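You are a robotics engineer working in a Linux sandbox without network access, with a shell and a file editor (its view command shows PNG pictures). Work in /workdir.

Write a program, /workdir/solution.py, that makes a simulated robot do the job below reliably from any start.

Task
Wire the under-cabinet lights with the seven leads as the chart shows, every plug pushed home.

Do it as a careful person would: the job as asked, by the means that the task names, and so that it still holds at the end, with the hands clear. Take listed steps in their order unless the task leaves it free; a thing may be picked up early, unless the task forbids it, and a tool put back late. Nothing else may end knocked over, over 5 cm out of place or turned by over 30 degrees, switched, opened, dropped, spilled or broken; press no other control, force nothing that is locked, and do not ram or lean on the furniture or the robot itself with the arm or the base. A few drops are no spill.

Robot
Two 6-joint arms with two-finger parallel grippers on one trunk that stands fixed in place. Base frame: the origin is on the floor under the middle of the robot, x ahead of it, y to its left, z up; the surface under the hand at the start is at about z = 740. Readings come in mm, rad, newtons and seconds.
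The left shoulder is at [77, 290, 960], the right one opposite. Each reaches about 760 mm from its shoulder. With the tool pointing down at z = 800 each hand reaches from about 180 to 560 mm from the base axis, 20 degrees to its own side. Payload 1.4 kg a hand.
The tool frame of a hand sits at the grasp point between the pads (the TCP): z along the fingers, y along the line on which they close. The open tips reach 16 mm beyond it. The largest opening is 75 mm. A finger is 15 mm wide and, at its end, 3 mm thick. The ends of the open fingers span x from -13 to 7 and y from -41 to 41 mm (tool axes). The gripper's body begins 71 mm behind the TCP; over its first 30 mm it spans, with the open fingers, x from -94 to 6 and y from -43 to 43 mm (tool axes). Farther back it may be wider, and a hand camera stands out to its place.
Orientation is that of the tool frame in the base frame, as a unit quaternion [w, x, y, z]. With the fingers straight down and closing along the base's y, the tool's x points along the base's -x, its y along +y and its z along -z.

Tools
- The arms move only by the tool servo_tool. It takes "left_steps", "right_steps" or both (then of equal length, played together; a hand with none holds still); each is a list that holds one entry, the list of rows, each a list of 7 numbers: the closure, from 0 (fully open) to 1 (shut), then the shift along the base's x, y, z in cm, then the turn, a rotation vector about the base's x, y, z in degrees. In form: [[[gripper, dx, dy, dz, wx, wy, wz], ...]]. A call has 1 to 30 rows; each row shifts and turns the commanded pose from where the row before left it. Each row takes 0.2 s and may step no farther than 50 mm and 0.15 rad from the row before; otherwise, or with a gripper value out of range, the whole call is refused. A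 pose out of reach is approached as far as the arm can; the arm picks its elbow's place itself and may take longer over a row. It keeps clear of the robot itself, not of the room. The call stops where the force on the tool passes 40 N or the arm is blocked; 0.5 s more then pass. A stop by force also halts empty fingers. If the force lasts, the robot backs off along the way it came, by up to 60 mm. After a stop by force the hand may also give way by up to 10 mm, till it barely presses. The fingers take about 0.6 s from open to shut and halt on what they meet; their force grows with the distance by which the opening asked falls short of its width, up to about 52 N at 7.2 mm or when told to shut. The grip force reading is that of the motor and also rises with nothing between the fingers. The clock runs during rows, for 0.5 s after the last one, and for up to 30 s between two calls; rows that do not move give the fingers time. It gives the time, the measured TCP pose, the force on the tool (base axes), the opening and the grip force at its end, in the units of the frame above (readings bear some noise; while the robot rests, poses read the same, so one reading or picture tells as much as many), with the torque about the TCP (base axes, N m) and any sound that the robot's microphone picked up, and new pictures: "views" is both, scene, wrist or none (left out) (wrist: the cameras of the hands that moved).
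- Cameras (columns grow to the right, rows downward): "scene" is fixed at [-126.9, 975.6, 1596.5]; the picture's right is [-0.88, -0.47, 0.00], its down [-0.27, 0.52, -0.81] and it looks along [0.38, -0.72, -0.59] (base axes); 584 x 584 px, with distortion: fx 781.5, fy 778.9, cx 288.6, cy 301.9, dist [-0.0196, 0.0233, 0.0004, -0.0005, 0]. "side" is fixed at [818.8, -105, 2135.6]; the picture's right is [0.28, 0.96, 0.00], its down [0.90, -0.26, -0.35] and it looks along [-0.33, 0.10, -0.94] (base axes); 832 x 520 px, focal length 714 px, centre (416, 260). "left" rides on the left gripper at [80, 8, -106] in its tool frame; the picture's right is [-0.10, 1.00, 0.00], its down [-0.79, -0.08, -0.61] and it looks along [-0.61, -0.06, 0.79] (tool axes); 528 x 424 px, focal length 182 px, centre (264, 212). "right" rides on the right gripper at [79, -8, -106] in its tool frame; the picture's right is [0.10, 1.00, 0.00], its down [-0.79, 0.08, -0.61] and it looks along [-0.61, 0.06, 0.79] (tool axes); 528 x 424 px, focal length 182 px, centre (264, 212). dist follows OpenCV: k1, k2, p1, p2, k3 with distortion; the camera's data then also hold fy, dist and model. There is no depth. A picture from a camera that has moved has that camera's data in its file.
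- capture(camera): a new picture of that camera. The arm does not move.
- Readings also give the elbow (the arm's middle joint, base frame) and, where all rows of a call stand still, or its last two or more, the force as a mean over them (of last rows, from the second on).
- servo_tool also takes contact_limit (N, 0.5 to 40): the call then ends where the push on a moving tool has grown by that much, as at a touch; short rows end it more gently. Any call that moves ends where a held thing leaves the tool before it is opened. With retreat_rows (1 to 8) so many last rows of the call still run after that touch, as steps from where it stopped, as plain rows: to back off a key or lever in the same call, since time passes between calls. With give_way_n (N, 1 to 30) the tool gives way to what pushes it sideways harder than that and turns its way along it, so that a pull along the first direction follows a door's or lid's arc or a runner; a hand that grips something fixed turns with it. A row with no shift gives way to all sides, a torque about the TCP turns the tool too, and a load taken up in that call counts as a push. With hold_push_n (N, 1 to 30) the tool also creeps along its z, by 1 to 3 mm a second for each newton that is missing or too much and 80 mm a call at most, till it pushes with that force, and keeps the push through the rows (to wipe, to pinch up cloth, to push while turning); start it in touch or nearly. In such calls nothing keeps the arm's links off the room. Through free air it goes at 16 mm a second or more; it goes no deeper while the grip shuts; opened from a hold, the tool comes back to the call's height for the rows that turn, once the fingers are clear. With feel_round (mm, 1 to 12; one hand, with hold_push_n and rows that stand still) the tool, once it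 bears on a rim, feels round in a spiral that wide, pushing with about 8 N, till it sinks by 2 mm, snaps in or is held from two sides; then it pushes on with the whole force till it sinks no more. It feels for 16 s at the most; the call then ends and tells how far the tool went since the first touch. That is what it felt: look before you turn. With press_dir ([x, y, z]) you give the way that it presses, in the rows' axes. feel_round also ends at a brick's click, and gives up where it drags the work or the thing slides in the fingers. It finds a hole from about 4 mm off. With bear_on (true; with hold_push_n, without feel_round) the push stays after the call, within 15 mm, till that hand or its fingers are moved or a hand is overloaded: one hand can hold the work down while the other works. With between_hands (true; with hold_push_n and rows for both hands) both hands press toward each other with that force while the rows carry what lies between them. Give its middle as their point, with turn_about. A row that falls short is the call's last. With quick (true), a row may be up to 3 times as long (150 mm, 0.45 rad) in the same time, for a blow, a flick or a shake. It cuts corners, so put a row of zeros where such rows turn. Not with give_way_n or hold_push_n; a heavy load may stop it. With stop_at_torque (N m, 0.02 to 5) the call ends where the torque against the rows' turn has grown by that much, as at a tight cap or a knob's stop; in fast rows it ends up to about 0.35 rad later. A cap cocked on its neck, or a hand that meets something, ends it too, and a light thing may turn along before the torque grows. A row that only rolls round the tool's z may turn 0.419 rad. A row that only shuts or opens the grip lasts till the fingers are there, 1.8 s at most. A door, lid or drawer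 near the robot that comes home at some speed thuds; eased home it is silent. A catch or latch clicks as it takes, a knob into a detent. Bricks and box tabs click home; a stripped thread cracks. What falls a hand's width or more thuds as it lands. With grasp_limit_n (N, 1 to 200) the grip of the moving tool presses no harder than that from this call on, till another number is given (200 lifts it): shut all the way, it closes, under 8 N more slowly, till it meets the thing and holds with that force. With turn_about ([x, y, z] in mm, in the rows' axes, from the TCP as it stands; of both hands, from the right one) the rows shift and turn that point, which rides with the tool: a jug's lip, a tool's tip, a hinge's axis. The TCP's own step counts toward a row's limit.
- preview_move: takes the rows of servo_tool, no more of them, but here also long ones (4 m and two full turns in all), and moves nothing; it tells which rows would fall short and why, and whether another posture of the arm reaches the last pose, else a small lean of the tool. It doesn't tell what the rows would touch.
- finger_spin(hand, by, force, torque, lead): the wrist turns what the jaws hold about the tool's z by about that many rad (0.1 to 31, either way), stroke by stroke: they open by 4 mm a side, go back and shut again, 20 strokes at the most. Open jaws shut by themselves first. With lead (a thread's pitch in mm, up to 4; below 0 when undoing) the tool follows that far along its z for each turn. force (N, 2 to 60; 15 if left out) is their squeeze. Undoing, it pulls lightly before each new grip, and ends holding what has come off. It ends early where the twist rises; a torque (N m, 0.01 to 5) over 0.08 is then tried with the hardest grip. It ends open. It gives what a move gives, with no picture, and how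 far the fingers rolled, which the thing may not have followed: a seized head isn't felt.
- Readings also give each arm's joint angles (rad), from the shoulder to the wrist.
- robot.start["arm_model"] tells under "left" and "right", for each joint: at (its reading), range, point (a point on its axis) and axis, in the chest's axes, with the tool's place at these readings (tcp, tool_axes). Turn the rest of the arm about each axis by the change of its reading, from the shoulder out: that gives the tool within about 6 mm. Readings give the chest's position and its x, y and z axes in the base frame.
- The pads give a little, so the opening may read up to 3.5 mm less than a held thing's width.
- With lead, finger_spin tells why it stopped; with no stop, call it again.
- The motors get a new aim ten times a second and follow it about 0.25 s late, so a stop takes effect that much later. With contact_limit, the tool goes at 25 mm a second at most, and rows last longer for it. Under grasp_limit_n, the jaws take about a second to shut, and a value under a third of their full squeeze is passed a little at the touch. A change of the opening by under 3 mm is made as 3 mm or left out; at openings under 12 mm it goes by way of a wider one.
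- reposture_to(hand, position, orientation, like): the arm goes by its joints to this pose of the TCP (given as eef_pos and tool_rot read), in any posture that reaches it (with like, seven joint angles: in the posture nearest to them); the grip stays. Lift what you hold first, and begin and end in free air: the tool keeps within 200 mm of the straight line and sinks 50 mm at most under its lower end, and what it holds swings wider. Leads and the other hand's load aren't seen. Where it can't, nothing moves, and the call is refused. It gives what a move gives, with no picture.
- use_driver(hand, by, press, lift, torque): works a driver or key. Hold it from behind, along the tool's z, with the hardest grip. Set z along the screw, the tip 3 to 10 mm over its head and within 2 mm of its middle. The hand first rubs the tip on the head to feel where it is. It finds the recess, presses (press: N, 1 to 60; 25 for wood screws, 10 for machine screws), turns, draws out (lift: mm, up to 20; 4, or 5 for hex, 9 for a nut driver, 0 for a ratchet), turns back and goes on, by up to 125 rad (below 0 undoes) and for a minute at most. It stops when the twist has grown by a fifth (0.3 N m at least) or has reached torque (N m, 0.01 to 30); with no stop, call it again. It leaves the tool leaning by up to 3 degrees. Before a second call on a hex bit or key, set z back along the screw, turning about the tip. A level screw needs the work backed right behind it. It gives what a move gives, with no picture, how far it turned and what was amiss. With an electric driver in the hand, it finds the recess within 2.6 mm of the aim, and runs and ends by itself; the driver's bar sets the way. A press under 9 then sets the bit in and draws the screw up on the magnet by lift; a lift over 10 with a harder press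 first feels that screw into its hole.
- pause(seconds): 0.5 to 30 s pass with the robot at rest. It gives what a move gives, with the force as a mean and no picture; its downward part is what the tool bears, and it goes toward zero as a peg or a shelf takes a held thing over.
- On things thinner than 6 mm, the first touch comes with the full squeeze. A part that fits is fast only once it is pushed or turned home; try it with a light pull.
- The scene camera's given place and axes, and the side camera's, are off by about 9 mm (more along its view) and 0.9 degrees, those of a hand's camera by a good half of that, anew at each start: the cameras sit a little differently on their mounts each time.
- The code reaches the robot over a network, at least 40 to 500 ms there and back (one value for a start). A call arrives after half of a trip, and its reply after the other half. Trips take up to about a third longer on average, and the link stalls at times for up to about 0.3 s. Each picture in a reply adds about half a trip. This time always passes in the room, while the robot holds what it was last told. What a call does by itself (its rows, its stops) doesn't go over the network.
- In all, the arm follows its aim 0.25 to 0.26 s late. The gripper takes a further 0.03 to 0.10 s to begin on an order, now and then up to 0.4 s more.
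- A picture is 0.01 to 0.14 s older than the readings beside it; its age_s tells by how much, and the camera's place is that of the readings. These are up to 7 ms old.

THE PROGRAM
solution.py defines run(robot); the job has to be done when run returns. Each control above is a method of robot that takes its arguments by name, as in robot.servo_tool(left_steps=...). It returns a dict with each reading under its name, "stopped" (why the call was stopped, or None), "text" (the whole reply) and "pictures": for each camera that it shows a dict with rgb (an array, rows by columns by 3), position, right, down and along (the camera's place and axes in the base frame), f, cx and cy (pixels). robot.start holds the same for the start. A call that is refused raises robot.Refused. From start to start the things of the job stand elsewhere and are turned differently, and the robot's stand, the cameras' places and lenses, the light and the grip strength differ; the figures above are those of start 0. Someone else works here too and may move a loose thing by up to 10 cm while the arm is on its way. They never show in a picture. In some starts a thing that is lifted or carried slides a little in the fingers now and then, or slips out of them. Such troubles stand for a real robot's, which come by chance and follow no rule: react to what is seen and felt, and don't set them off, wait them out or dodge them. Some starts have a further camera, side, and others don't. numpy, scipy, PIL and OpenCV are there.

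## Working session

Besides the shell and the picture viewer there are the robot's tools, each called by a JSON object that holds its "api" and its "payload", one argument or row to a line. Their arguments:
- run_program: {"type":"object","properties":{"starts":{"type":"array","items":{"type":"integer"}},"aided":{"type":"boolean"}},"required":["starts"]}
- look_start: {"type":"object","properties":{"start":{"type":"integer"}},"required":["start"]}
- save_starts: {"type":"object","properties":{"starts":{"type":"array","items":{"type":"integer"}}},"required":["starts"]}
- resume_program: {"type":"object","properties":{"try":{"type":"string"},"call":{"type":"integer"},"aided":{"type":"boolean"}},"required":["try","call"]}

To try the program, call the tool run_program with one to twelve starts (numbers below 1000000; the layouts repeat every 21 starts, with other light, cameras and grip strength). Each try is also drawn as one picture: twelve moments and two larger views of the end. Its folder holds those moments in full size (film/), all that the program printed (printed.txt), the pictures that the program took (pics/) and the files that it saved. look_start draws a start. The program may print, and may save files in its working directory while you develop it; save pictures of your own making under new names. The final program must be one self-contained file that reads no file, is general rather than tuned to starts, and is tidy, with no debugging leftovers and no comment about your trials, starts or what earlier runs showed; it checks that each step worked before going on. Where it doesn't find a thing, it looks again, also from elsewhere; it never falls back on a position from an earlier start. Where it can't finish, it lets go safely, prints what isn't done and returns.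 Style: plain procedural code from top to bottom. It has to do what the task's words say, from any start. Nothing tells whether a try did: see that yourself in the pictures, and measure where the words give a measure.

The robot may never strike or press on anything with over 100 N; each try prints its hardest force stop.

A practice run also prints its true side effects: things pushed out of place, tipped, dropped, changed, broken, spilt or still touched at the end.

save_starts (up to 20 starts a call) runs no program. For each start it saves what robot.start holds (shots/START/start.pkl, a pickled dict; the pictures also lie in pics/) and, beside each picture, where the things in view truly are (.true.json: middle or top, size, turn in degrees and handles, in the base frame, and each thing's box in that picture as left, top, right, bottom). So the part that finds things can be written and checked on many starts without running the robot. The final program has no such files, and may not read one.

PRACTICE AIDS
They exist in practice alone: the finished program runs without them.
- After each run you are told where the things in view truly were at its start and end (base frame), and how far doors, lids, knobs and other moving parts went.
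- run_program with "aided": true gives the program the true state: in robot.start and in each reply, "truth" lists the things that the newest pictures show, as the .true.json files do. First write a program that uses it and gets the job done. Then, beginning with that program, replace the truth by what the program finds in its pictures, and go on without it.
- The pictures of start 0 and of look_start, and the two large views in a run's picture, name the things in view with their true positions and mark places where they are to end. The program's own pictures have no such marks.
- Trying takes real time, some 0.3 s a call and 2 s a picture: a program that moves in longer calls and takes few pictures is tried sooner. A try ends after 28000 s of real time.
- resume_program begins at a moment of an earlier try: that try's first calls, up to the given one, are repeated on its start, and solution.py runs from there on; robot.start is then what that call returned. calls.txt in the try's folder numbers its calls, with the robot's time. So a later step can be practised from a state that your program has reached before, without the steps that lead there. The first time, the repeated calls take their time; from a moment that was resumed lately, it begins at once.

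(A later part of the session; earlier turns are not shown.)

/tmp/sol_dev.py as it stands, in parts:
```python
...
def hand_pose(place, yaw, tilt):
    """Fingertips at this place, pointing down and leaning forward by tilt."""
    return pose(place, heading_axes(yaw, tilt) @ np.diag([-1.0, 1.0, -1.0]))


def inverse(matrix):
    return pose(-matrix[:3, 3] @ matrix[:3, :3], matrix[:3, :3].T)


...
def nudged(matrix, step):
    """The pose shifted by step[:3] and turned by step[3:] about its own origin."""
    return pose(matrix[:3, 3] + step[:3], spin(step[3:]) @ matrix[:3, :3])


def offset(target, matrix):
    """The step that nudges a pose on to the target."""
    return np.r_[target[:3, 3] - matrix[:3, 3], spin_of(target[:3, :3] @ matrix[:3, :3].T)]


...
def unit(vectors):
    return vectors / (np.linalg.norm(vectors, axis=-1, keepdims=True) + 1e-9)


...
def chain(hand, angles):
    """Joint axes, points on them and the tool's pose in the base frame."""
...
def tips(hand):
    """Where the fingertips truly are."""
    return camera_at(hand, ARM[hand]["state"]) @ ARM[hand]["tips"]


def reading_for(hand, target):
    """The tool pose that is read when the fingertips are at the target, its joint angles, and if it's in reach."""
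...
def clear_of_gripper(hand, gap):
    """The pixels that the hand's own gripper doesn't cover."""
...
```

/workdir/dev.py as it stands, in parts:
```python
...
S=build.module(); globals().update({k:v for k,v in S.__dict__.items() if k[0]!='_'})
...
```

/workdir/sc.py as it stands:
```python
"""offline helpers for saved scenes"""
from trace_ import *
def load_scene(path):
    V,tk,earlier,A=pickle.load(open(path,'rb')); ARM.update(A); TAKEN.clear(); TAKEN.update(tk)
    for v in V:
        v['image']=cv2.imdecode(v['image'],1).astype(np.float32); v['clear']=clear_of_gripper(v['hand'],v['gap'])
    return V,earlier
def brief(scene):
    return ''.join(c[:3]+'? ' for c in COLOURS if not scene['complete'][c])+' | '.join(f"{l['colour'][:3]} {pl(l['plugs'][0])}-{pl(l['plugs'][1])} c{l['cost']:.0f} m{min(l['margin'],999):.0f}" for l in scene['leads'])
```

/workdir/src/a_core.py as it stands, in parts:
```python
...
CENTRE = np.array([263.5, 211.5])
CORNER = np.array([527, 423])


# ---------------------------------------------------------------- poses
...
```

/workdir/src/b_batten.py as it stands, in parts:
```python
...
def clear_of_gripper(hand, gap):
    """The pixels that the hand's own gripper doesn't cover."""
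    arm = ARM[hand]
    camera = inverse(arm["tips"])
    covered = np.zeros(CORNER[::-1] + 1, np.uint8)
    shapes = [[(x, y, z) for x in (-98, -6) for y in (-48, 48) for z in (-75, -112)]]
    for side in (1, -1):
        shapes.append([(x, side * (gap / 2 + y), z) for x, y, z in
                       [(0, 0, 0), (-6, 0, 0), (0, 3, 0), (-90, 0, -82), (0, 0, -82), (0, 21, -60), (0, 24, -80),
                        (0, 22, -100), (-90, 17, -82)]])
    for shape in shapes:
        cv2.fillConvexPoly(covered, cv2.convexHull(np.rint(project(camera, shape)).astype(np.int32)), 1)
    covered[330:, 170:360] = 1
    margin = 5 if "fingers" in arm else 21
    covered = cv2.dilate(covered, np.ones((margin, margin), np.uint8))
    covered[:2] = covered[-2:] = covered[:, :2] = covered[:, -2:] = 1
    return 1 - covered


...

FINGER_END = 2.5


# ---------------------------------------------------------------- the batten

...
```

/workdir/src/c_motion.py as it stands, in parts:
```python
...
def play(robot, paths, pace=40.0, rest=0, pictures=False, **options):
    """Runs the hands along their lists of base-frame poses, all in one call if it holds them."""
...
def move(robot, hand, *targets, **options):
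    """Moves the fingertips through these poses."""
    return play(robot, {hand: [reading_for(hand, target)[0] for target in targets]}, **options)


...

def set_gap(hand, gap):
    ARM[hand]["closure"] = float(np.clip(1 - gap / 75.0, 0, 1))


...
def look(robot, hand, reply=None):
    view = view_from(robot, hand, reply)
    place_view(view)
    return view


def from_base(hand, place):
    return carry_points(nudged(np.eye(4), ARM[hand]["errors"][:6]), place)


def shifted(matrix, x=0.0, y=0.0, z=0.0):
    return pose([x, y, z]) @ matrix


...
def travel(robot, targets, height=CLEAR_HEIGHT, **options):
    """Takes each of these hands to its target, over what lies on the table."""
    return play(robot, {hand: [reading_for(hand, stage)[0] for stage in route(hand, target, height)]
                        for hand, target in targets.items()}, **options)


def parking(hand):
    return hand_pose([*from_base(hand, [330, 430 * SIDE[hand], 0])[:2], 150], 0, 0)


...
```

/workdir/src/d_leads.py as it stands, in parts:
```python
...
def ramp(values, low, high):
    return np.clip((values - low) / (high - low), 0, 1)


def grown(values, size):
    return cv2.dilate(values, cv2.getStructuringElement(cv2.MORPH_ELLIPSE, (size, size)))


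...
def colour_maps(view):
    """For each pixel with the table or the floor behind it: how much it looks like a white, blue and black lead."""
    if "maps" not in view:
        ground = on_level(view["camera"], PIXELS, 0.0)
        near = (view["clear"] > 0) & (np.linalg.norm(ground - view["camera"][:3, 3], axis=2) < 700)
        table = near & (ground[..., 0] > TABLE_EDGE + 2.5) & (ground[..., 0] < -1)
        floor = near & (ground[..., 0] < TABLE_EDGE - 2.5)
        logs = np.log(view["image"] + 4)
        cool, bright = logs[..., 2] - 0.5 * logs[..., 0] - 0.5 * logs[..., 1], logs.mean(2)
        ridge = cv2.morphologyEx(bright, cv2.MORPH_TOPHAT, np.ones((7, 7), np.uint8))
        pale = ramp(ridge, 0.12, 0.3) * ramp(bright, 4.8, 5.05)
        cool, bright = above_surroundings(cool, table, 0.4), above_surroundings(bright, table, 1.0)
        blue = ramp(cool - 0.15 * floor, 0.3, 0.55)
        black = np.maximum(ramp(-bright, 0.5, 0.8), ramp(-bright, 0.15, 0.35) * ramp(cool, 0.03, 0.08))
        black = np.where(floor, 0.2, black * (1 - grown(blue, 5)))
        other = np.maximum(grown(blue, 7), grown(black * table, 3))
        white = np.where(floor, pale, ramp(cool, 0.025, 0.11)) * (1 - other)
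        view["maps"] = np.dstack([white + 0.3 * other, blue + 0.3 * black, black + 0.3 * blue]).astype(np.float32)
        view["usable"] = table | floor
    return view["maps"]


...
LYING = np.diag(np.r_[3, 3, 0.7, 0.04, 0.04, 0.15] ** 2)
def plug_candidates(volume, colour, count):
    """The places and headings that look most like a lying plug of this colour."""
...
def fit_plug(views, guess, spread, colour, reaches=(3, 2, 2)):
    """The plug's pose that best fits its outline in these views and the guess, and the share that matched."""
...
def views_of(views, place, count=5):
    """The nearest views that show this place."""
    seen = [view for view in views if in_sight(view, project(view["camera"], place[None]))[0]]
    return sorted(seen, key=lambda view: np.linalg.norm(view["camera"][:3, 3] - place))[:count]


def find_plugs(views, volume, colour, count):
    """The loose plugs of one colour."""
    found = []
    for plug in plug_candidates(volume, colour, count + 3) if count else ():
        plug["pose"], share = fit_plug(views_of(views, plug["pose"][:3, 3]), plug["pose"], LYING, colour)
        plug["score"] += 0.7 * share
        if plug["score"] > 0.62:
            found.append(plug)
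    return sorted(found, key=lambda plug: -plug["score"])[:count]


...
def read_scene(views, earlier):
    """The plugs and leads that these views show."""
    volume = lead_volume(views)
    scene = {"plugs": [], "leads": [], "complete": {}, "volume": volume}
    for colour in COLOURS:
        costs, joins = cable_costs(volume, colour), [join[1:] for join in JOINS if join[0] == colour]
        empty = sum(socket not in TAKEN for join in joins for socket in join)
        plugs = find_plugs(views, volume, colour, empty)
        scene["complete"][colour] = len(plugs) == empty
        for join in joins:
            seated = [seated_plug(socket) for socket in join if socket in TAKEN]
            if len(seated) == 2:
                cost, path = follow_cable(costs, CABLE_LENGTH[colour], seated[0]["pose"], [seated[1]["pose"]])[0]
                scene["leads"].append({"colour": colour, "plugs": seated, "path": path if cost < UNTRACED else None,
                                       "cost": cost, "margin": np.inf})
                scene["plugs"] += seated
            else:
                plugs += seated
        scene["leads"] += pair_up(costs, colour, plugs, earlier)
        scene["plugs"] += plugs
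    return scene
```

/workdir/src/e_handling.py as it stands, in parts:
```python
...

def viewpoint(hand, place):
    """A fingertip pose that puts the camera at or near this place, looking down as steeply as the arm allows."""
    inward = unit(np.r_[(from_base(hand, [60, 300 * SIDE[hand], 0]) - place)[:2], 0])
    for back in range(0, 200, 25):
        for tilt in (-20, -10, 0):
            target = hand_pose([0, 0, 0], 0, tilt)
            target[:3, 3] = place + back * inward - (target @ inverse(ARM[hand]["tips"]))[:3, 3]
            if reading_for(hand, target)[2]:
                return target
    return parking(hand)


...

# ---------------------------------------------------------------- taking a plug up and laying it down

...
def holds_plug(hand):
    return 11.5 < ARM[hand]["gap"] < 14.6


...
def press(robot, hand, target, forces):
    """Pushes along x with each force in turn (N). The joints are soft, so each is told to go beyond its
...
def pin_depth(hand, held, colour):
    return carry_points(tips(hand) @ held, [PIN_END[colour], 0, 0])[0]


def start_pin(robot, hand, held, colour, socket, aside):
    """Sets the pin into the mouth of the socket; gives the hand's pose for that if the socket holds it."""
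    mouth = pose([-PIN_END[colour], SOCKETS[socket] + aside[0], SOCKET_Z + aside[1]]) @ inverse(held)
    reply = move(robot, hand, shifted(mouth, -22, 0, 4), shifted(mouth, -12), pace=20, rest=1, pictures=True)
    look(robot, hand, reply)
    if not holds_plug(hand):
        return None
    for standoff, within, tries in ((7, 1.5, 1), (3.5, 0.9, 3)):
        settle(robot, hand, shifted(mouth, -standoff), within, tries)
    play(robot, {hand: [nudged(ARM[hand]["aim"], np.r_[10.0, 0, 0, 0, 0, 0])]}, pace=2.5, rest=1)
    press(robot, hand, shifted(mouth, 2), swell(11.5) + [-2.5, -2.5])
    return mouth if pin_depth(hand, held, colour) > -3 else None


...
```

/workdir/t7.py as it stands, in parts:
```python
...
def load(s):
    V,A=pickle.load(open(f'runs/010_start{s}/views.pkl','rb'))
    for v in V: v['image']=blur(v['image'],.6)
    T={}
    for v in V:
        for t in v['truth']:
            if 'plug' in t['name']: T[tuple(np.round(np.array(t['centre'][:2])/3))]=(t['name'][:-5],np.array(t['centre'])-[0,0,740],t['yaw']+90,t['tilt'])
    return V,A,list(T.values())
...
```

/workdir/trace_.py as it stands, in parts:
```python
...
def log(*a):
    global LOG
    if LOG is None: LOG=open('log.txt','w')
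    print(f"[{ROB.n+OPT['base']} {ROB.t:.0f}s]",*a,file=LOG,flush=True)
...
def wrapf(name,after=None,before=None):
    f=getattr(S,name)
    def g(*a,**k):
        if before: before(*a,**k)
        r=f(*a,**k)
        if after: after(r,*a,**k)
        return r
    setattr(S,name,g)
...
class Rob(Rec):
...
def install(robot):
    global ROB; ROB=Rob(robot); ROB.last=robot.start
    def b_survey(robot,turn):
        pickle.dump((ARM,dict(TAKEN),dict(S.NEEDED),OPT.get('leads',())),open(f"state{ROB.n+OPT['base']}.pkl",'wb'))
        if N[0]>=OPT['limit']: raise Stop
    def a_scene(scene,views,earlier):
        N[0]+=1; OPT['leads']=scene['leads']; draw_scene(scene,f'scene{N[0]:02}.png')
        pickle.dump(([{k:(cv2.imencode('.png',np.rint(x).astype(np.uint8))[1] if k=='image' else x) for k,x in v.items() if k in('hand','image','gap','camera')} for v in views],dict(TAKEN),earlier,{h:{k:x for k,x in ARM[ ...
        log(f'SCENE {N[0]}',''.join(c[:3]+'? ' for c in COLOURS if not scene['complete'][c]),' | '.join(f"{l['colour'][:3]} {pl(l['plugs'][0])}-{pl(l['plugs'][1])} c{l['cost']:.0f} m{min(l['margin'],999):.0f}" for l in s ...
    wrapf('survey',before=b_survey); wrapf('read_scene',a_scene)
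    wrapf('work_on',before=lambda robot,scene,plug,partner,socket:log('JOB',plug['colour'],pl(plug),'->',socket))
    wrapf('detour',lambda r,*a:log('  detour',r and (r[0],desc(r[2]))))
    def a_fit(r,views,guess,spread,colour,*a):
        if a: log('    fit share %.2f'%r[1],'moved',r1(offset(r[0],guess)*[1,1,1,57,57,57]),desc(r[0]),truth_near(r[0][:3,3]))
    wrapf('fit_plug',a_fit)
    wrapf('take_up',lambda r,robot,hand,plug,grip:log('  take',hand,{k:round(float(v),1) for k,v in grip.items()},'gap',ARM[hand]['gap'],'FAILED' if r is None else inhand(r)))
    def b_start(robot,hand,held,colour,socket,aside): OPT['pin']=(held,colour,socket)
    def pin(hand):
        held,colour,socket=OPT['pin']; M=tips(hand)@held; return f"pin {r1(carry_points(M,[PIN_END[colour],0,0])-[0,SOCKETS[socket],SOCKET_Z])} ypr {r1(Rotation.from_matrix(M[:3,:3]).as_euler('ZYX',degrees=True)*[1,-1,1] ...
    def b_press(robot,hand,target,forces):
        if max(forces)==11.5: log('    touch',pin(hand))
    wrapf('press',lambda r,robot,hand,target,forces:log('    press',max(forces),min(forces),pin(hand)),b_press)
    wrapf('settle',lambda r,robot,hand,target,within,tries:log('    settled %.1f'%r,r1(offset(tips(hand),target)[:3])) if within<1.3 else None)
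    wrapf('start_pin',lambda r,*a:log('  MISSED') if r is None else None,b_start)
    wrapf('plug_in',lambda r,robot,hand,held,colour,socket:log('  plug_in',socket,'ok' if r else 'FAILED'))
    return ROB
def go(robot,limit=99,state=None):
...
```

```bash
cd /workdir; cat > t11.py <<'E'
from dev import *
np.set_printoptions(suppress=True,linewidth=200,precision=1)
ARM.update(pickle.load(open('/workdir/runs/011_start5/state30.pkl','rb'))[0])
L=pickle.load(open('runs/012_start5/L.pkl','rb'))
for tag,d in L[:22]:
    print(str(tag).ljust(9),*[np.rint(1000*(d[h][0]-d[h][2])).astype(int) for h in d],'|',offset(d['left'][4],chain('left',d['left'][2])[2])*[1,1,1,1000,1000,1000])
E
python t11.py
```

```text
start     [ -1   3  16 -18  -2   1] [ 1  5 -4  3 -1  6] | [ 0.2  0.  -0.4 -0.3 -1.2  1.5]
(1, 0)    [ 2  4 10 -8 -1  4] [ 0  6 -7  9  2  2] | [-0.3 -0.3 -0.4 -1.6  0.8 -1.7]
(2, 0)    [  7   5  11 -10   0   8] [ 1  4 -6  8  6  5] | [-0.8 -0.3 -0.6 -0.4  1.9 -0.4]
(3, 0)    [ 4  2 10 -9  0  6] [  1   9 -12  16   0   2] | [ 0.2 -0.1 -0.1  0.6 -1.4  0.8]
(4, 0)    [ 2  1 13 -7  1  8] [ 3  8 -9 14  4  9] | [-0.3  0.1  0.  -0.5  0.1 -1.8]
(3.5, 0)  [  3  -3  11 -14  -3   3] [ 1  2 -6  8  1  5] | [-0.  -0.2  0.4 -2.3 -0.9  0. ]
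(3, 0)    [ -1  -5  10 -18   0  -1] [ -1  -2 -10   6  -3   1] | [ 0.4  0.2  0.1 -0.8 -0.2  1.8]
(2.5, 0)  [ -1  -7  10 -15  -3  -2] [-2 -4 -9  7 -4 -3] | [-0.2 -0.  -0.3  0.2  1.8  0.3]
(2, 0)    [  0  -6   7 -10   0  -4] [  1  -3 -11   8   3   3] | [-0.2  0.4  0.  -1.1  0.1 -0.3]
(1.5, 0)  [ -1  -8   7 -11  -2   4] [  1  -3 -10   4   2  -1] | [0.  0.3 0.1 0.2 0.1 2.7]
(1, 0)    [  2  -9   8 -11   1   2] [  0  -2 -10   9   0  -3] | [-0.4 -0.  -0.1 -0.2  1.9  0.7]
(0.5, 0)  [-4 -9  4 -8 -6  0] [ -2  -3 -11   5  -3  -4] | [-0.1 -0.   0.3 -0.4  0.5  0.9]
(0, 0)    [  1 -10   7 -11  -2  -1] [  1  -3 -10   1   3  -1] | [ 0.4 -0.3  0.5 -2.1 -0.6  2.2]
(-2, 0)   [  4  -6   9 -11   5   4] [  4   0 -12   9   4   2] | [-0.5  0.3 -0.9  0.4  1.6  0.2]
(-4, 0)   [ 4 -3  0 -6  3  5] [  2   0 -15   6   1  -5] | [ 0.3  0.2 -0.1  1.   0.7 -0.8]
(-3, 0)   [5 3 2 2 4 3] [ 5  6 -9  5  5  1] | [-0.1  0.2  0.3  1.9  0.   0.9]
(-2, 0)   [3 8 3 0 1 4] [-1 10 -6  6  1  4] | [-0.1  0.3 -0.   0.9 -0.7  1. ]
(-1, 0)   [4 9 1 1 3 9] [  0  10 -11  11   0   0] | [-0.  -0.3 -0.2  0.1  0.3 -2. ]
(0, 0)    [ 1  6  0  3 -3  3] [  3  11 -15  15   5   3] | [ 0.2  0.5  0.1 -0.9 -1.5  2.6]
(1, 0)    [ 2  5  3 -4 -2  5] [  4  10 -14  18   2  -1] | [-0.2 -0.3  0.1  0.3 -0.9 -0.3]
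(2, 0)    [ 5  3  7 -2  2  1] [ 3  8 -6  3  5  3] | [ 0.1 -0.4  0.1 -1.4 -0.5 -1.1]
(1, 2)    [-1 -3  1 -3 -2  2] [-1  1 -7  2  0 -3] | [ 0.   0.2 -0.6  1.6  1.   0.8]
```

```bash
cd /workdir; cat > t11.py <<'E'
from dev import *
np.set_printoptions(suppress=True,linewidth=200,precision=1)
L=pickle.load(open('runs/012_start5/L.pkl','rb'))
p=L[0][1]
for tag,d in L[:41]:
    print(str(tag).ljust(9),*[(offset(d[h][3],p[h][3])[:3],offset(d[h][4],p[h][4])[:3],np.rint(offset(d[h][3],d[h][4])[3:]*1000).astype(int)) for h in d][0],'|',offset(d['right'][3],p['right'][3])[:3],offset(d['right'][4],p['right'][4])[:3]); p=d
E
python t11.py
```

```text
start     [0. 0. 0.] [0. 0. 0.] [-2  2 -1] | [0. 0. 0.] [0. 0. 0.]
(1, 0)    [-6.6 -0.9 -6.4] [-6.7  0.  -6.8] [0 4 3] | [-4.8  5.1 -6.8] [-4.1  4.9 -6.3]
(2, 0)    [-6.7 -0.8 -6.3] [-6.5  1.3 -6. ] [-2  3  0] | [-4.9  5.  -6.7] [-4.9  5.4 -7.6]
(3, 0)    [-6.8 -0.7 -6.1] [-6.8 -1.8 -7.1] [-3  3  0] | [-5.1  5.  -6.5] [-4.8  4.4 -6. ]
(4, 0)    [-6.9 -0.5 -5.9] [-6.1 -1.7 -5.4] [-1  5  7] | [-5.3  4.9 -6.3] [-5.2  3.6 -5.9]
(3.5, 0)  [3.4 0.3 2.9] [0.9 1.7 0.7] [-4 -5 -2] | [ 2.6 -2.5  3.1] [ 1.3 -1.1  1.1]
(3, 0)    [3.4 0.3 3. ] [ 1.6 -1.1  1.2] [ -3 -13  -2] | [ 2.6 -2.5  3.2] [ 0.1 -0.8  0. ]
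(2.5, 0)  [3.4 0.3 3. ] [3.3 0.4 2. ] [ -5 -14  -3] | [ 2.6 -2.5  3.2] [ 3.1 -1.6  2.3]
(2, 0)    [3.4 0.4 3.1] [3.5 0.6 3.4] [  1 -10  -3] | [ 2.5 -2.5  3.3] [ 2.4 -3.7  3.8]
(1.5, 0)  [3.4 0.4 3.1] [3.  0.7 2.3] [ -7 -12   1] | [ 2.5 -2.5  3.3] [ 1.8 -1.2  2.4]
(1, 0)    [3.3 0.4 3.2] [3.4 0.7 2.7] [ -3 -15  -1] | [ 2.5 -2.5  3.4] [ 2.9 -3.6  4.3]
(0.5, 0)  [3.3 0.4 3.2] [ 2.4 -0.9  2.8] [ -8 -13   0] | [ 2.4 -2.5  3.4] [ 2.1 -1.9  2.8]
(0, 0)    [3.3 0.5 3.2] [4.5 1.6 3.5] [ -3 -13  -5] | [ 2.4 -2.5  3.4] [ 2.  -2.6  3.4]
(-2, 0)   [12.9  2.2 13.3] [13.5  2.9 14.1] [ -1 -11   2] | [  9.1 -10.2  14.2] [  9.5 -11.2  14.9]
(-4, 0)   [12.5  2.7 14. ] [11.7  3.5 13.8] [ -4 -11   3] | [  8.4 -10.3  14.8] [ 7.2 -9.1 13.2]
(-3, 0)   [-6.2 -1.4 -7.1] [-3.3 -2.  -2.3] [ 1  5 -1] | [-4.1  5.2 -7.5] [-1.7  2.6 -1.9]
(-2, 0)   [-6.3 -1.3 -6.9] [-5.7 -1.8 -4.9] [ 0 10  0] | [-4.3  5.2 -7.3] [-2.1  5.7 -4.5]
(-1, 0)   [-6.4 -1.2 -6.8] [-6.6 -1.4 -7.1] [0 9 7] | [-4.4  5.1 -7.2] [-5.1  6.  -9.2]
(0, 0)    [-6.5 -1.1 -6.6] [-6.8 -0.9 -7.7] [-1 10 -3] | [-4.6  5.1 -7. ] [-4.9  3.6 -6.5]
(1, 0)    [-6.6 -0.9 -6.4] [-7.4 -1.2 -6.7] [-4  4  1] | [-4.8  5.1 -6.8] [-4.2  4.7 -6.4]
(2, 0)    [-6.7 -0.8 -6.3] [-4.6 -0.9 -5.9] [ 5  7 -2] | [-4.9  5.  -6.7] [-5.4  5.7 -6.9]
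(1, 2)    [6.7 0.8 6.3] [2.6 0.5 1.3] [-6 -6  1] | [ 4.9 -5.   6.7] [ 3.4 -2.8  2.9]
(2, 2)    [-6.7 -0.8 -6.3] [-3.8 -0.7 -1.9] [1 3 3] | [-4.9  5.  -6.7] [-2.5  2.4 -2.8]
(3, 2)    [-6.8 -0.7 -6.1] [-6.2 -1.1 -5.7] [ 2  7 -2] | [-5.1  5.  -6.5] [-5.6  4.8 -8. ]
(4, 2)    [-6.9 -0.5 -5.9] [-8.8 -0.6 -6.2] [2 3 4] | [-5.3  4.9 -6.3] [-4.3  4.9 -5.8]
(3.5, 2)  [3.4 0.3 2.9] [2.9 0.6 2. ] [-4 -3  0] | [ 2.6 -2.5  3.1] [ 0.4 -1.2  0.2]
(3, 2)    [3.4 0.3 3. ] [ 3.1 -0.1  1.7] [-7 -5 -1] | [ 2.6 -2.5  3.2] [ 2.  -1.6  2.1]
(2.5, 2)  [3.4 0.3 3. ] [2.6 1.3 1.1] [ -5 -10  -4] | [ 2.6 -2.5  3.2] [ 1.9 -2.2  2.4]
(2, 2)    [3.4 0.4 3.1] [ 2.8 -0.1  2.1] [ -3 -14  -6] | [ 2.5 -2.5  3.3] [ 2.8 -2.6  3.4]
(1.5, 2)  [3.4 0.4 3.1] [4.  1.1 2.9] [ -9 -14   0] | [ 2.5 -2.5  3.3] [ 2.2 -1.7  3. ]
(1, 2)    [3.3 0.4 3.2] [3.4 0.6 3.8] [ -5 -12  -1] | [ 2.5 -2.5  3.4] [ 2.4 -2.8  2.9]
(0.5, 2)  [3.3 0.4 3.2] [3.3 0.  4. ] [ -1 -11  -4] | [ 2.4 -2.5  3.4] [ 2.4 -2.4  3.2]
(0, 2)    [3.3 0.5 3.2] [3.4 0.2 3. ] [ -5 -11   3] | [ 2.4 -2.5  3.4] [ 2.7 -2.9  3.4]
(-2, 2)   [12.9  2.2 13.3] [12.2  2.2 11.4] [ -5 -15  -6] | [  9.1 -10.2  14.2] [ 10.  -10.1  13.6]
(-4, 2)   [12.5  2.7 14. ] [12.3  3.3 13.9] [ -6 -11  -3] | [  8.4 -10.3  14.8] [ 7.4 -9.5 14.9]
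(-3, 2)   [-6.2 -1.4 -7.1] [-2.2 -1.4 -1.2] [-1  3  3] | [-4.1  5.2 -7.5] [-0.6  1.7 -1.2]
(-2, 2)   [-6.3 -1.3 -6.9] [-5.6 -1.5 -4.9] [-2  8 -1] | [-4.3  5.2 -7.3] [-4.5  4.8 -5.6]
(-1, 2)   [-6.4 -1.2 -6.8] [-7.8 -1.  -7.9] [5 7 5] | [-4.4  5.1 -7.2] [-4.9  5.2 -9. ]
(0, 2)    [-6.5 -1.1 -6.6] [-7.1 -1.6 -7.4] [ 1  4 -2] | [-4.6  5.1 -7. ] [-3.7  4.9 -6.5]
(1, 2)    [-6.6 -0.9 -6.4] [-4.7 -1.9 -5.5] [1 6 5] | [-4.8  5.1 -6.8] [-5.6  5.6 -7.1]
(2, 2)    [-6.7 -0.8 -6.3] [-7.8  0.1 -6.6] [-1  5 -4] | [-4.9  5.  -6.7] [-5.9  4.9 -6.9]
```

```bash
cd /workdir
cat > t12.py <<'E'
from sc import *
import glob,json
ARM.update(pickle.load(open('/workdir/runs/011_start5/state30.pkl','rb'))[0])
ims=[]
for f,gap in (('013_left',75),('021_left',27),('023_left',13)):
    im=cv2.imread(f'runs/011_start5/pics/{f}.png'); im=np.clip(255*(im/255.)**.6,0,255).astype(np.uint8)
    m=clear_of_gripper('left',gap); e=cv2.morphologyEx(m,cv2.MORPH_GRADIENT,np.ones((2,2),np.uint8)); im[e>0]=(0,0,255); ims.append(im[150:])
cv2.imwrite('v/a.png',np.hstack(ims))
E
python t12.py
```

```text
(no output)
```

View /workdir/v/a.png

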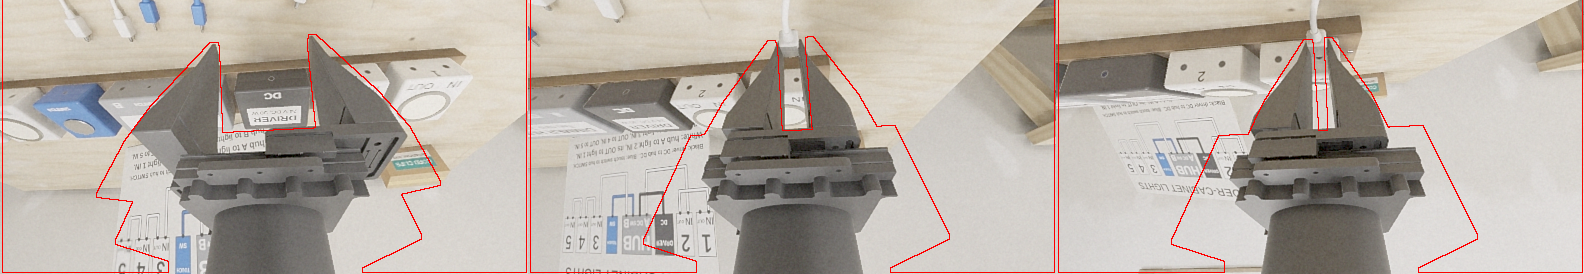

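```bash
cd /workdir; python - <<'E'
import re
p='src/b_batten.py'; s=open(p).read()
s=s.replace("""    shapes = [[(x, y, z) for x in (-98, -6) for y in (-48, 48) for z in (-75, -112)]]""","""    shapes = [[(x, y, z) for x in (-98, -26) for y in (-46, 46) for z in (-80, -112)]]""")
s=s.replace("""                       [(0, 0, 0), (-6, 0, 0), (0, 3, 0), (-90, 0, -82), (0, 0, -82), (0, 21, -60), (0, 24, -80),
                        (0, 22, -100), (-90, 17, -82)]])""","""                       [(0, 0, 0), (-6, 0, 0), (0, 3, 0), (-90, 0, -82), (-10, 0, -82), (0, 21, -60),
                        (-15, 23, -80), (-25, 20, -98), (-90, 17, -82)]])""")
s=s.replace("""

FINGER_END = 2.5
""","")
open(p,'w').write(s)
p='src/a_core.py'; s=open(p).read()
s=s.replace("CORNER = np.array([527, 423])\n","CORNER = np.array([527, 423])\nFINGER_END = 2.5\n")
open(p,'w').write(s)
E
python t12.py
```

```text
(no output)
```

View /workdir/v/a.png

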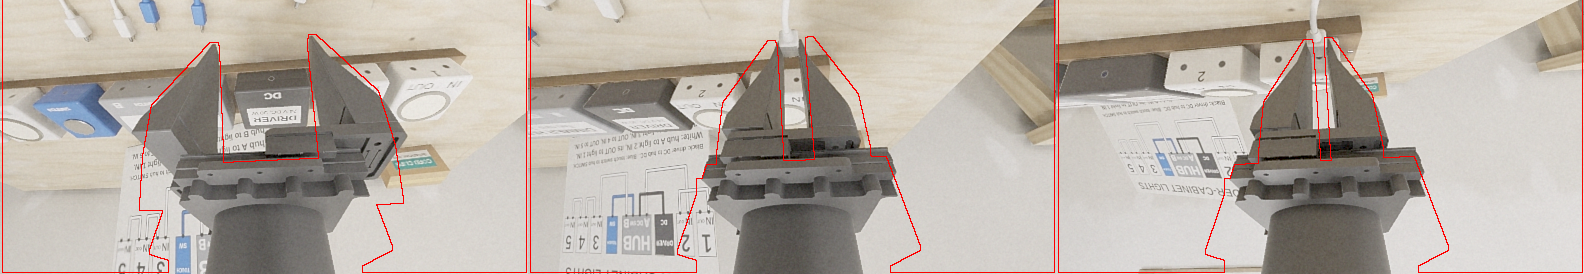

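```bash
cd /workdir; python - <<'E'
p='src/b_batten.py'; s=open(p).read()
s=s.replace("""    shapes = [[(x, y, z) for x in (-98, -26) for y in (-46, 46) for z in (-80, -112)]]""","""    shapes = [[(x, y, z) for x in (-98, front) for y in (-half, half) for z in (-75, back)]
              for front, half, back in ((-22, 49, -105), (-6, 34, -85))]""")
s=s.replace("(-15, 23, -80), (-25, 20, -98)","(-4, 23, -76), (-25, 21, -98)")
open(p,'w').write(s)

p='src/c_motion.py'; s=open(p).read()
s=s.replace('''def set_gap(''','''def creep(robot, hand, targets, **options):
    """Goes on through poses that lie in a line, a call each. While no joint turns back, friction holds
    the hand behind its aim by much the same amount, which is learned on the way and added."""
    arm, lags = ARM[hand], []
    for target in targets:
        lags.append(offset(arm["aim"], arm["tool"]))
        play(robot, {hand: [nudged(reading_for(hand, target)[0], np.mean(lags[-3:], 0))]}, **options)


def set_gap(''')
open(p,'w').write(s)

p='src/e_handling.py'; s=open(p).read()
a=s.index('def viewpoint'); b=s.index('# ---------------------------------------------------------------- taking a plug')
s=s[:a]+'''def viewpoint(hand, place, tilt):
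    """A fingertip pose that puts the camera at or near this place, with this tilt or as little more as it takes."""
    inward = unit(np.r_[(from_base(hand, [60, 300 * SIDE[hand], 0]) - place)[:2], 0])
    for back in range(0, 200, 25):
        for more in range(0, 11 - tilt, 10):
            target = hand_pose([0, 0, 0], 0, tilt + more)
            target[:3, 3] = place + back * inward - (target @ inverse(ARM[hand]["tips"]))[:3, 3]
            if reading_for(hand, target)[2]:
                return target
    return parking(hand)


def survey(robot, turn):
    """Pictures of the whole table from both hands; each turn takes them from slightly other places."""
    middle = from_base("left", [400, 0, 740])[1]
    rows = {"left": np.linspace(440, middle + 10, 7), "right": np.linspace(middle - 10, -530, 7)}
    stray = np.random.default_rng(turn).uniform(-15, 15, (7, 2))
    order = range(7)
    if sum(abs(tips(hand)[1, 3] - rows[hand][0]) - abs(tips(hand)[1, 3] - rows[hand][-1]) for hand in HANDS) > 0:
        order = reversed(order)
    views = []
    for hand in HANDS:
        set_gap(hand, 13)
    for index in order:
        x, tilt = ((-125, -10), (-225, -20), (-140, 0))[(index + turn) % 3]
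        places = {hand: np.r_[stray[index] + [x, rows[hand][index]], 220] for hand in HANDS}
        reply = travel(robot, {hand: viewpoint(hand, places[hand], tilt) for hand in HANDS}, rest=1, pictures=True)
        views += [look(robot, hand, reply) for hand in HANDS]
    return views


'''+s[b:]
a=s.index('    reply = move(robot, hand, shifted(mouth, -22'); b=s.index('    press(robot, hand, shifted(mouth, 2)')
s=s[:a]+'''    reply = move(robot, hand, shifted(mouth, -36, 0, 4), shifted(mouth, -19), pace=12, rest=1, pictures=True)
    look(robot, hand, reply)
    if not holds_plug(hand):
        return None
    creep(robot, hand, [shifted(mouth, x) for x in (-14, -9, -4, 6)], pace=3.0)
    if np.linalg.norm(offset(mouth, tips(hand))[1:3]) > 3.5 and pin_depth(hand, held, colour) < 0:
        return None
'''+s[b:]
open(p,'w').write(s)

p='src/d_leads.py'; s=open(p).read()
s=s.replace('''        black = np.where(floor, 0.2, black * (1 - grown(blue, 5)))''','''        black = np.where(floor, 0.15 + 0.85 * dusky, black) * (1 - grown(blue, 5))''')
s=s.replace('''        pale = ramp(ridge, 0.12, 0.3) * ramp(bright, 4.8, 5.05)
''','''        pale = ramp(ridge, 0.12, 0.3) * ramp(bright, 4.8, 5.05)
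        dusky = ramp(cv2.morphologyEx(bright, cv2.MORPH_BLACKHAT, np.ones((7, 7), np.uint8)), 0.25, 0.6)
''')
s=s.replace('''def find_plugs(views, volume, colour, count):
    """The loose plugs of one colour."""
    found = []
    for plug in plug_candidates(volume, colour, count + 3) if count else ():
        plug["pose"], share = fit_plug(views_of(views, plug["pose"][:3, 3]), plug["pose"], LYING, colour)
        plug["score"] += 0.7 * share
        if plug["score"] > 0.62:
''','''def find_plugs(views, volume, colour, count, others):
    """The loose plugs of one colour, which can't lie where the others do."""
    found = []
    for plug in plug_candidates(volume, colour, count + 3) if count else ():
        plug["pose"], share = fit_plug(views_of(views, plug["pose"][:3, 3]), plug["pose"], LYING, colour)
        plug["score"] += 0.7 * share
        apart = [np.linalg.norm((plug["pose"] - other["pose"])[:3, 3]) for other in others + found]
        if plug["score"] > 0.62 and min(apart, default=np.inf) > 11:
''')
s=s.replace("plugs = find_plugs(views, volume, colour, empty)",'plugs = find_plugs(views, volume, colour, empty, scene["plugs"])')
open(p,'w').write(s)

p='trace_.py'; s=open(p).read()
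s=s.replace("""    wrapf('start_pin',""","""    wrapf('creep',lambda r,robot,hand,targets,**k:log('    crept',pin(hand)))
    wrapf('start_pin',""")
s=s.replace("""    wrapf('press',lambda r,robot,hand,target,forces:log('    press',max(forces),min(forces),pin(hand)),b_press)""","""    wrapf('press',lambda r,robot,hand,target,forces:log('    press',max(forces),min(forces),pin(hand)))""")
open(p,'w').write(s)
E
python t12.py; cat > solution.py <<'E'
import sys; sys.path.insert(0,'/workdir')
import trace_ as T
def run(robot): T.go(robot,limit=24)
E
python -c "
from sc import *
V,e=load_scene('runs/011_start11/scene01.pkl'); t=time.time(); print(brief(S.read_scene(V,e)),time.time()-t)
V,e=load_scene('runs/011_start5/scene01.pkl'); t=time.time(); print(brief(S.read_scene(V,e)),time.time()-t)"
```

```text
whi (-139,-56,7 19d s1.44 t0.62)-(-161,-1,7 23d s1.38 t0.50) c18 m6 | whi (-130,320,7 26d s1.44 t0.33)-(-103,266,7 27d s1.43 t0.34) c16 m127 | whi (-95,-512,8 -22d s1.43 t0.16)-(-72,-457,7 -21d s1.22 t0.50) c12 m712 | whi (-165,198,7 -3d s1.40 t0.45)-(-166,141,8 -0d s1.32 t0.44) c23 m127 | whi (-163,-172,7 -20d s1.32 t0.52)-(-141,-117,7 -18d s1.32 t0.52) c20 m6 | blu (-62,92,6 3d s1.46 t0.54)-(-64,152,6 2d s1.31 t0.46) c17 m999 | bla (-56,-247,6 10d s1.31 t0.33)-(-47,-306,7 9d s1.28 t0.43) c16 m999 3.2081310749053955
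whi (-122,140,8 -21d s1.45 t0.50)-(-102,196,7 -20d s1.30 t0.45) c28 m147 | whi (-174,-65,7 20d s1.43 t0.55)-(-154,-121,7 20d s1.34 t0.54) c19 m134 | whi (-75,-381,8 -32d s1.40 t0.60)-(-44,-330,7 -32d s1.40 t0.61) c21 m197 | whi (-181,276,8 -23d s1.36 t0.45)-(-158,331,8 -23d s1.31 t0.55) c23 m147 | whi (-83,-92,7 -4d s1.34 t0.31)-(-77,-32,7 -8d s1.32 t0.36) c14 m134 | blu (-94,10,7 -9d s1.47 t0.56)-(-85,70,7 -8d s1.42 t0.48) c18 m999 | bla (-167,-264,7 -2d s1.42 t0.57)-(-169,-324,6 -2d s1.28 t0.33) c15 m999 3.0482397079467773
```

View /workdir/v/a.png

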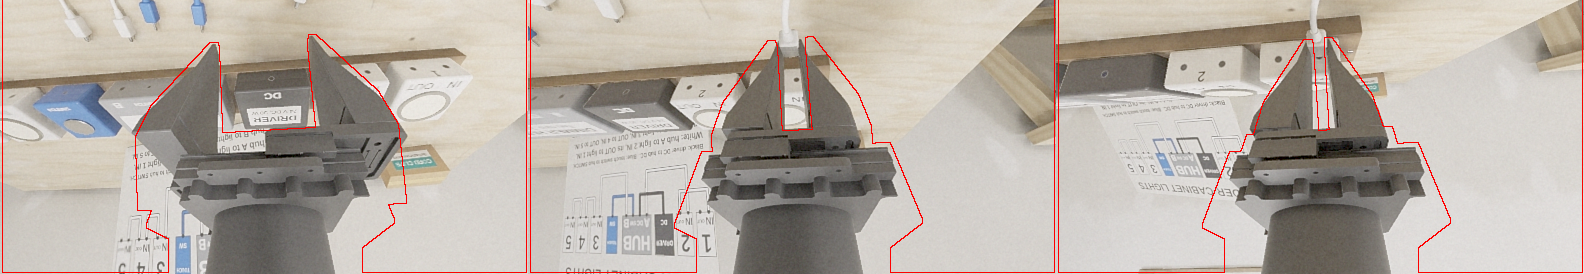

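{"api": "run_program", "payload": {
  "starts": [5,11,0,3],
  "aided": true
}}

```text
start 5: the program ran to its end; ended at 928 s after 478 calls; force stops 12, the hardest at 46 N; side effects: uc white3 lead b is still touched; picture: runs/013_start5/film.png
truly, at the start (base frame, mm): white lead middle [298.0, 297.0, 743.0]; white plug middle [402.0, 286.0, 747.0], turned -113.0 degrees; white plug middle [379.0, 231.0, 747.0], turned -113.0 degrees; white lead middle [352.0, 158.0, 743.0]; white plug middle [458.0, 151.0, 747.0], turned -110.0 degrees; white plug middle [437.0, 95.0, 747.0], turned -110.0 degrees; blue lead middle [368.0, 10.0, 743.0]; blue plug middle [477.0, 24.0, 747.0], turned -99.0 degrees; blue plug middle [468.0, -35.0, 747.0], turned -99.0 degrees; white lead middle [380.0, -97.0, 743.0]; white plug middle [483.0, -77.0, 747.0], turned -96.0 degrees; white plug middle [477.0, -137.0, 747.0], turned -96.0 degrees; white lead middle [300.0, -172.0, 743.0]; white plug middle [386.0, -110.0, 747.0], turned -70.0 degrees; white plug middle [406.0, -166.0, 747.0], turned -71.0 degrees; black lead middle [288.0, -334.0, 743.0]
truly, at the end (base frame, mm): white lead middle [452.0, 262.0, 761.0]; white plug middle [547.0, 330.0, 782.0], turned -90.0 degrees; white plug middle [546.0, 193.0, 782.0], turned -90.0 degrees; white lead middle [412.0, 214.0, 754.0]; white plug middle [543.0, 233.0, 783.0], turned -90.0 degrees; white plug middle [442.0, 97.0, 747.0], turned -139.0 degrees; blue lead middle [466.0, -235.0, 783.0]; blue plug middle [398.0, -160.0, 747.0], turned 122.0 degrees; blue plug middle [542.0, -193.0, 781.0], turned -88.0 degrees; white lead middle [470.0, -205.0, 771.0]; white plug middle [546.0, -106.0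, 782.0], turned -88.0 degrees; white plug middle [542.0, -275.0, 773.0], turned 53.0 degrees; white lead middle [469.0, -269.0, 774.0]; white plug middle [531.0, -282.0, 751.0], turned -132.0 degrees; white plug middle [546.0, -372.0, 782.0], turned -92.0 degrees; black lead middle [288.0, -334.0, 743.0]
taken 7 scenes 24 real 1401

start 11: the program ran to its end; ended at 1611 s after 866 calls; force stops 5, the hardest at 44 N; side effects: none; picture: runs/013_start11/film.png
truly, at the start (base frame, mm): white lead middle [303.0, 254.0, 743.0]; white plug middle [379.0, 325.0, 747.0], turned -64.0 degrees; white plug middle [406.0, 271.0, 747.0], turned -63.0 degrees; white lead middle [242.0, 177.0, 744.0]; white plug middle [345.0, 203.0, 747.0], turned -92.0 degrees; white plug middle [343.0, 146.0, 747.0], turned -92.0 degrees; blue lead middle [343.0, 123.0, 743.0]; blue plug middle [448.0, 157.0, 747.0], turned -88.0 degrees; blue plug middle [450.0, 97.0, 747.0], turned -88.0 degrees; white lead middle [266.0, -60.0, 743.0]; white plug middle [349.0, 3.0, 747.0], turned -68.0 degrees; white plug middle [370.0, -51.0, 747.0], turned -71.0 degrees; white lead middle [262.0, -106.0, 745.0]; white plug middle [369.0, -112.0, 747.0], turned -108.0 degrees; white plug middle [347.0, -168.0, 747.0], turned -110.0 degrees; black lead middle [356.0, -289.0, 743.0]
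truly, at the end (base frame, mm): white lead middle [402.0, 311.0, 761.0]; white plug middle [497.0, 380.0, 782.0], turned -89.0 degrees; white plug middle [497.0, 243.0, 782.0], turned -89.0 degrees; white lead middle [346.0, 49.0, 743.0]; white plug middle [352.0, 198.0, 747.0], turned -15.0 degrees; white plug middle [477.0, -28.0, 747.0], turned -115.0 degrees; blue lead middle [431.0, -92.0, 766.0]; blue plug middle [494.0, 28.0, 747.0], turned -43.0 degrees; blue plug middle [499.0, -142.0, 782.0], turned -90.0 degrees; white lead middle [273.0, -56.0, 743.0]; white plug middle [363.0, -25.0, 747.0], turned -86.0 degrees; white plug middle [374.0, -40.0, 747.0], turned -70.0 degrees; white lead middle [416.0, -265.0, 756.0]; white plug middle [495.0, -266.0, 782.0], turned -91.0 degrees; white plug middle [496.0, -323.0, 781.0], turned -91.0 degrees; black lead middle [398.0, 22.0, 766.0]
taken 6 scenes 24 real 3063

start 0: the program ran to its end; ended at 1188 s after 561 calls; force stops 7, the hardest at 51 N; side effects: none; picture: runs/013_start0/film.png
truly, at the start (base frame, mm): white lead middle [345.0, 400.0, 743.0]; white plug middle [448.0, 386.0, 747.0], turned -115.0 degrees; white plug middle [423.0, 331.0, 747.0], turned -115.0 degrees; white lead middle [290.0, 206.0, 743.0]; white plug middle [383.0, 259.0, 747.0], turned -77.0 degrees; white plug middle [396.0, 200.0, 747.0], turned -77.0 degrees; blue lead middle [327.0, 79.0, 745.0]; blue plug middle [416.0, 145.0, 747.0], turned -68.0 degrees; blue plug middle [437.0, 90.0, 748.0], turned -70.0 degrees; white lead middle [340.0, 64.0, 766.0]; white plug middle [437.0, 22.0, 747.0], turned -15.0 degrees; white plug middle [363.0, -28.0, 750.0], turned -76.0 degrees; white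 lead middle [313.0, -108.0, 743.0]; white plug middle [418.0, -124.0, 747.0], turned -116.0 degrees; white plug middle [392.0, -178.0, 747.0], turned -115.0 degrees; black lead middle [285.0, -267.0, 743.0]
truly, at the end (base frame, mm): white lead middle [402.0, 362.0, 761.0]; white plug middle [496.0, 430.0, 782.0], turned -89.0 degrees; white plug middle [496.0, 293.0, 782.0], turned -90.0 degrees; white lead middle [410.0, 224.0, 764.0]; white plug middle [496.0, 333.0, 782.0], turned -89.0 degrees; white plug middle [497.0, 115.0, 782.0], turned -90.0 degrees; blue lead middle [394.0, -27.0, 758.0]; blue plug middle [497.0, 35.0, 782.0], turned -90.0 degrees; blue plug middle [493.0, -91.0, 782.0], turned -91.0 degrees; white lead middle [406.0, -89.0, 762.0]; white plug middle [496.0, -5.0, 782.0], turned -89.0 degrees; white plug middle [497.0, -176.0, 782.0], turned -91.0 degrees; white lead middle [398.0, -246.0, 762.0]; white plug middle [497.0, -216.0, 782.0], turned -90.0 degrees; white plug middle [497.0, -273.0, 782.0], turned -90.0 degrees; black lead middle [375.0, 107.0, 755.0]
taken 10 scenes 24 real 1405

start 3: the program ran to its end; ended at 1129 s after 462 calls; force stops 10, the hardest at 45 N; side effects: none; picture: runs/013_start3/film.png
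truly, at the start (base frame, mm): white lead middle [337.0, 388.0, 743.0]; white plug middle [441.0, 395.0, 747.0], turned -103.0 degrees; white plug middle [428.0, 337.0, 747.0], turned -103.0 degrees; white lead middle [381.0, 212.0, 744.0]; white plug middle [463.0, 274.0, 747.0], turned -75.0 degrees; white plug middle [494.0, 207.0, 747.0], turned -79.0 degrees; blue lead middle [384.0, 156.0, 744.0]; blue plug middle [494.0, 146.0, 747.0], turned -113.0 degrees; blue plug middle [472.0, 89.0, 747.0], turned -109.0 degrees; white lead middle [411.0, -26.0, 743.0]; white plug middle [511.0, 4.0, 747.0], turned -90.0 degrees; white plug middle [511.0, -56.0, 747.0], turned -90.0 degrees; white lead middle [380.0, -140.0, 744.0]; white plug middle [478.0, -100.0, 747.0], turned -84.0 degrees; white plug middle [484.0, -160.0, 747.0], turned -86.0 degrees; black lead middle [358.0, -211.0, 744.0]
truly, at the end (base frame, mm): white lead middle [452.0, 361.0, 761.0]; white plug middle [546.0, 430.0, 782.0], turned -89.0 degrees; white plug middle [547.0, 293.0, 782.0], turned -90.0 degrees; white lead middle [462.0, 223.0, 761.0]; white plug middle [546.0, 333.0, 783.0], turned -90.0 degrees; white plug middle [546.0, 115.0, 781.0], turned -91.0 degrees; blue lead middle [437.0, -46.0, 752.0]; blue plug middle [533.0, 28.0, 747.0], turned -73.0 degrees; blue plug middle [546.0, -92.0, 782.0], turned -90.0 degrees; white lead middle [465.0, -202.0, 763.0]; white plug middle [546.0, -216.0, 781.0], turned -90.0 degrees; white plug middle [546.0, -272.0, 782.0], turned -93.0 degrees; white lead middle [455.0, -94.0, 760.0]; white plug middle [547.0, -5.0, 782.0], turned -89.0 degrees; white plug middle [547.0, -176.0, 782.0], turned -90.0 degrees; black lead middle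 [435.0, -55.0, 754.0]
taken 9 scenes 24 real 1266
```

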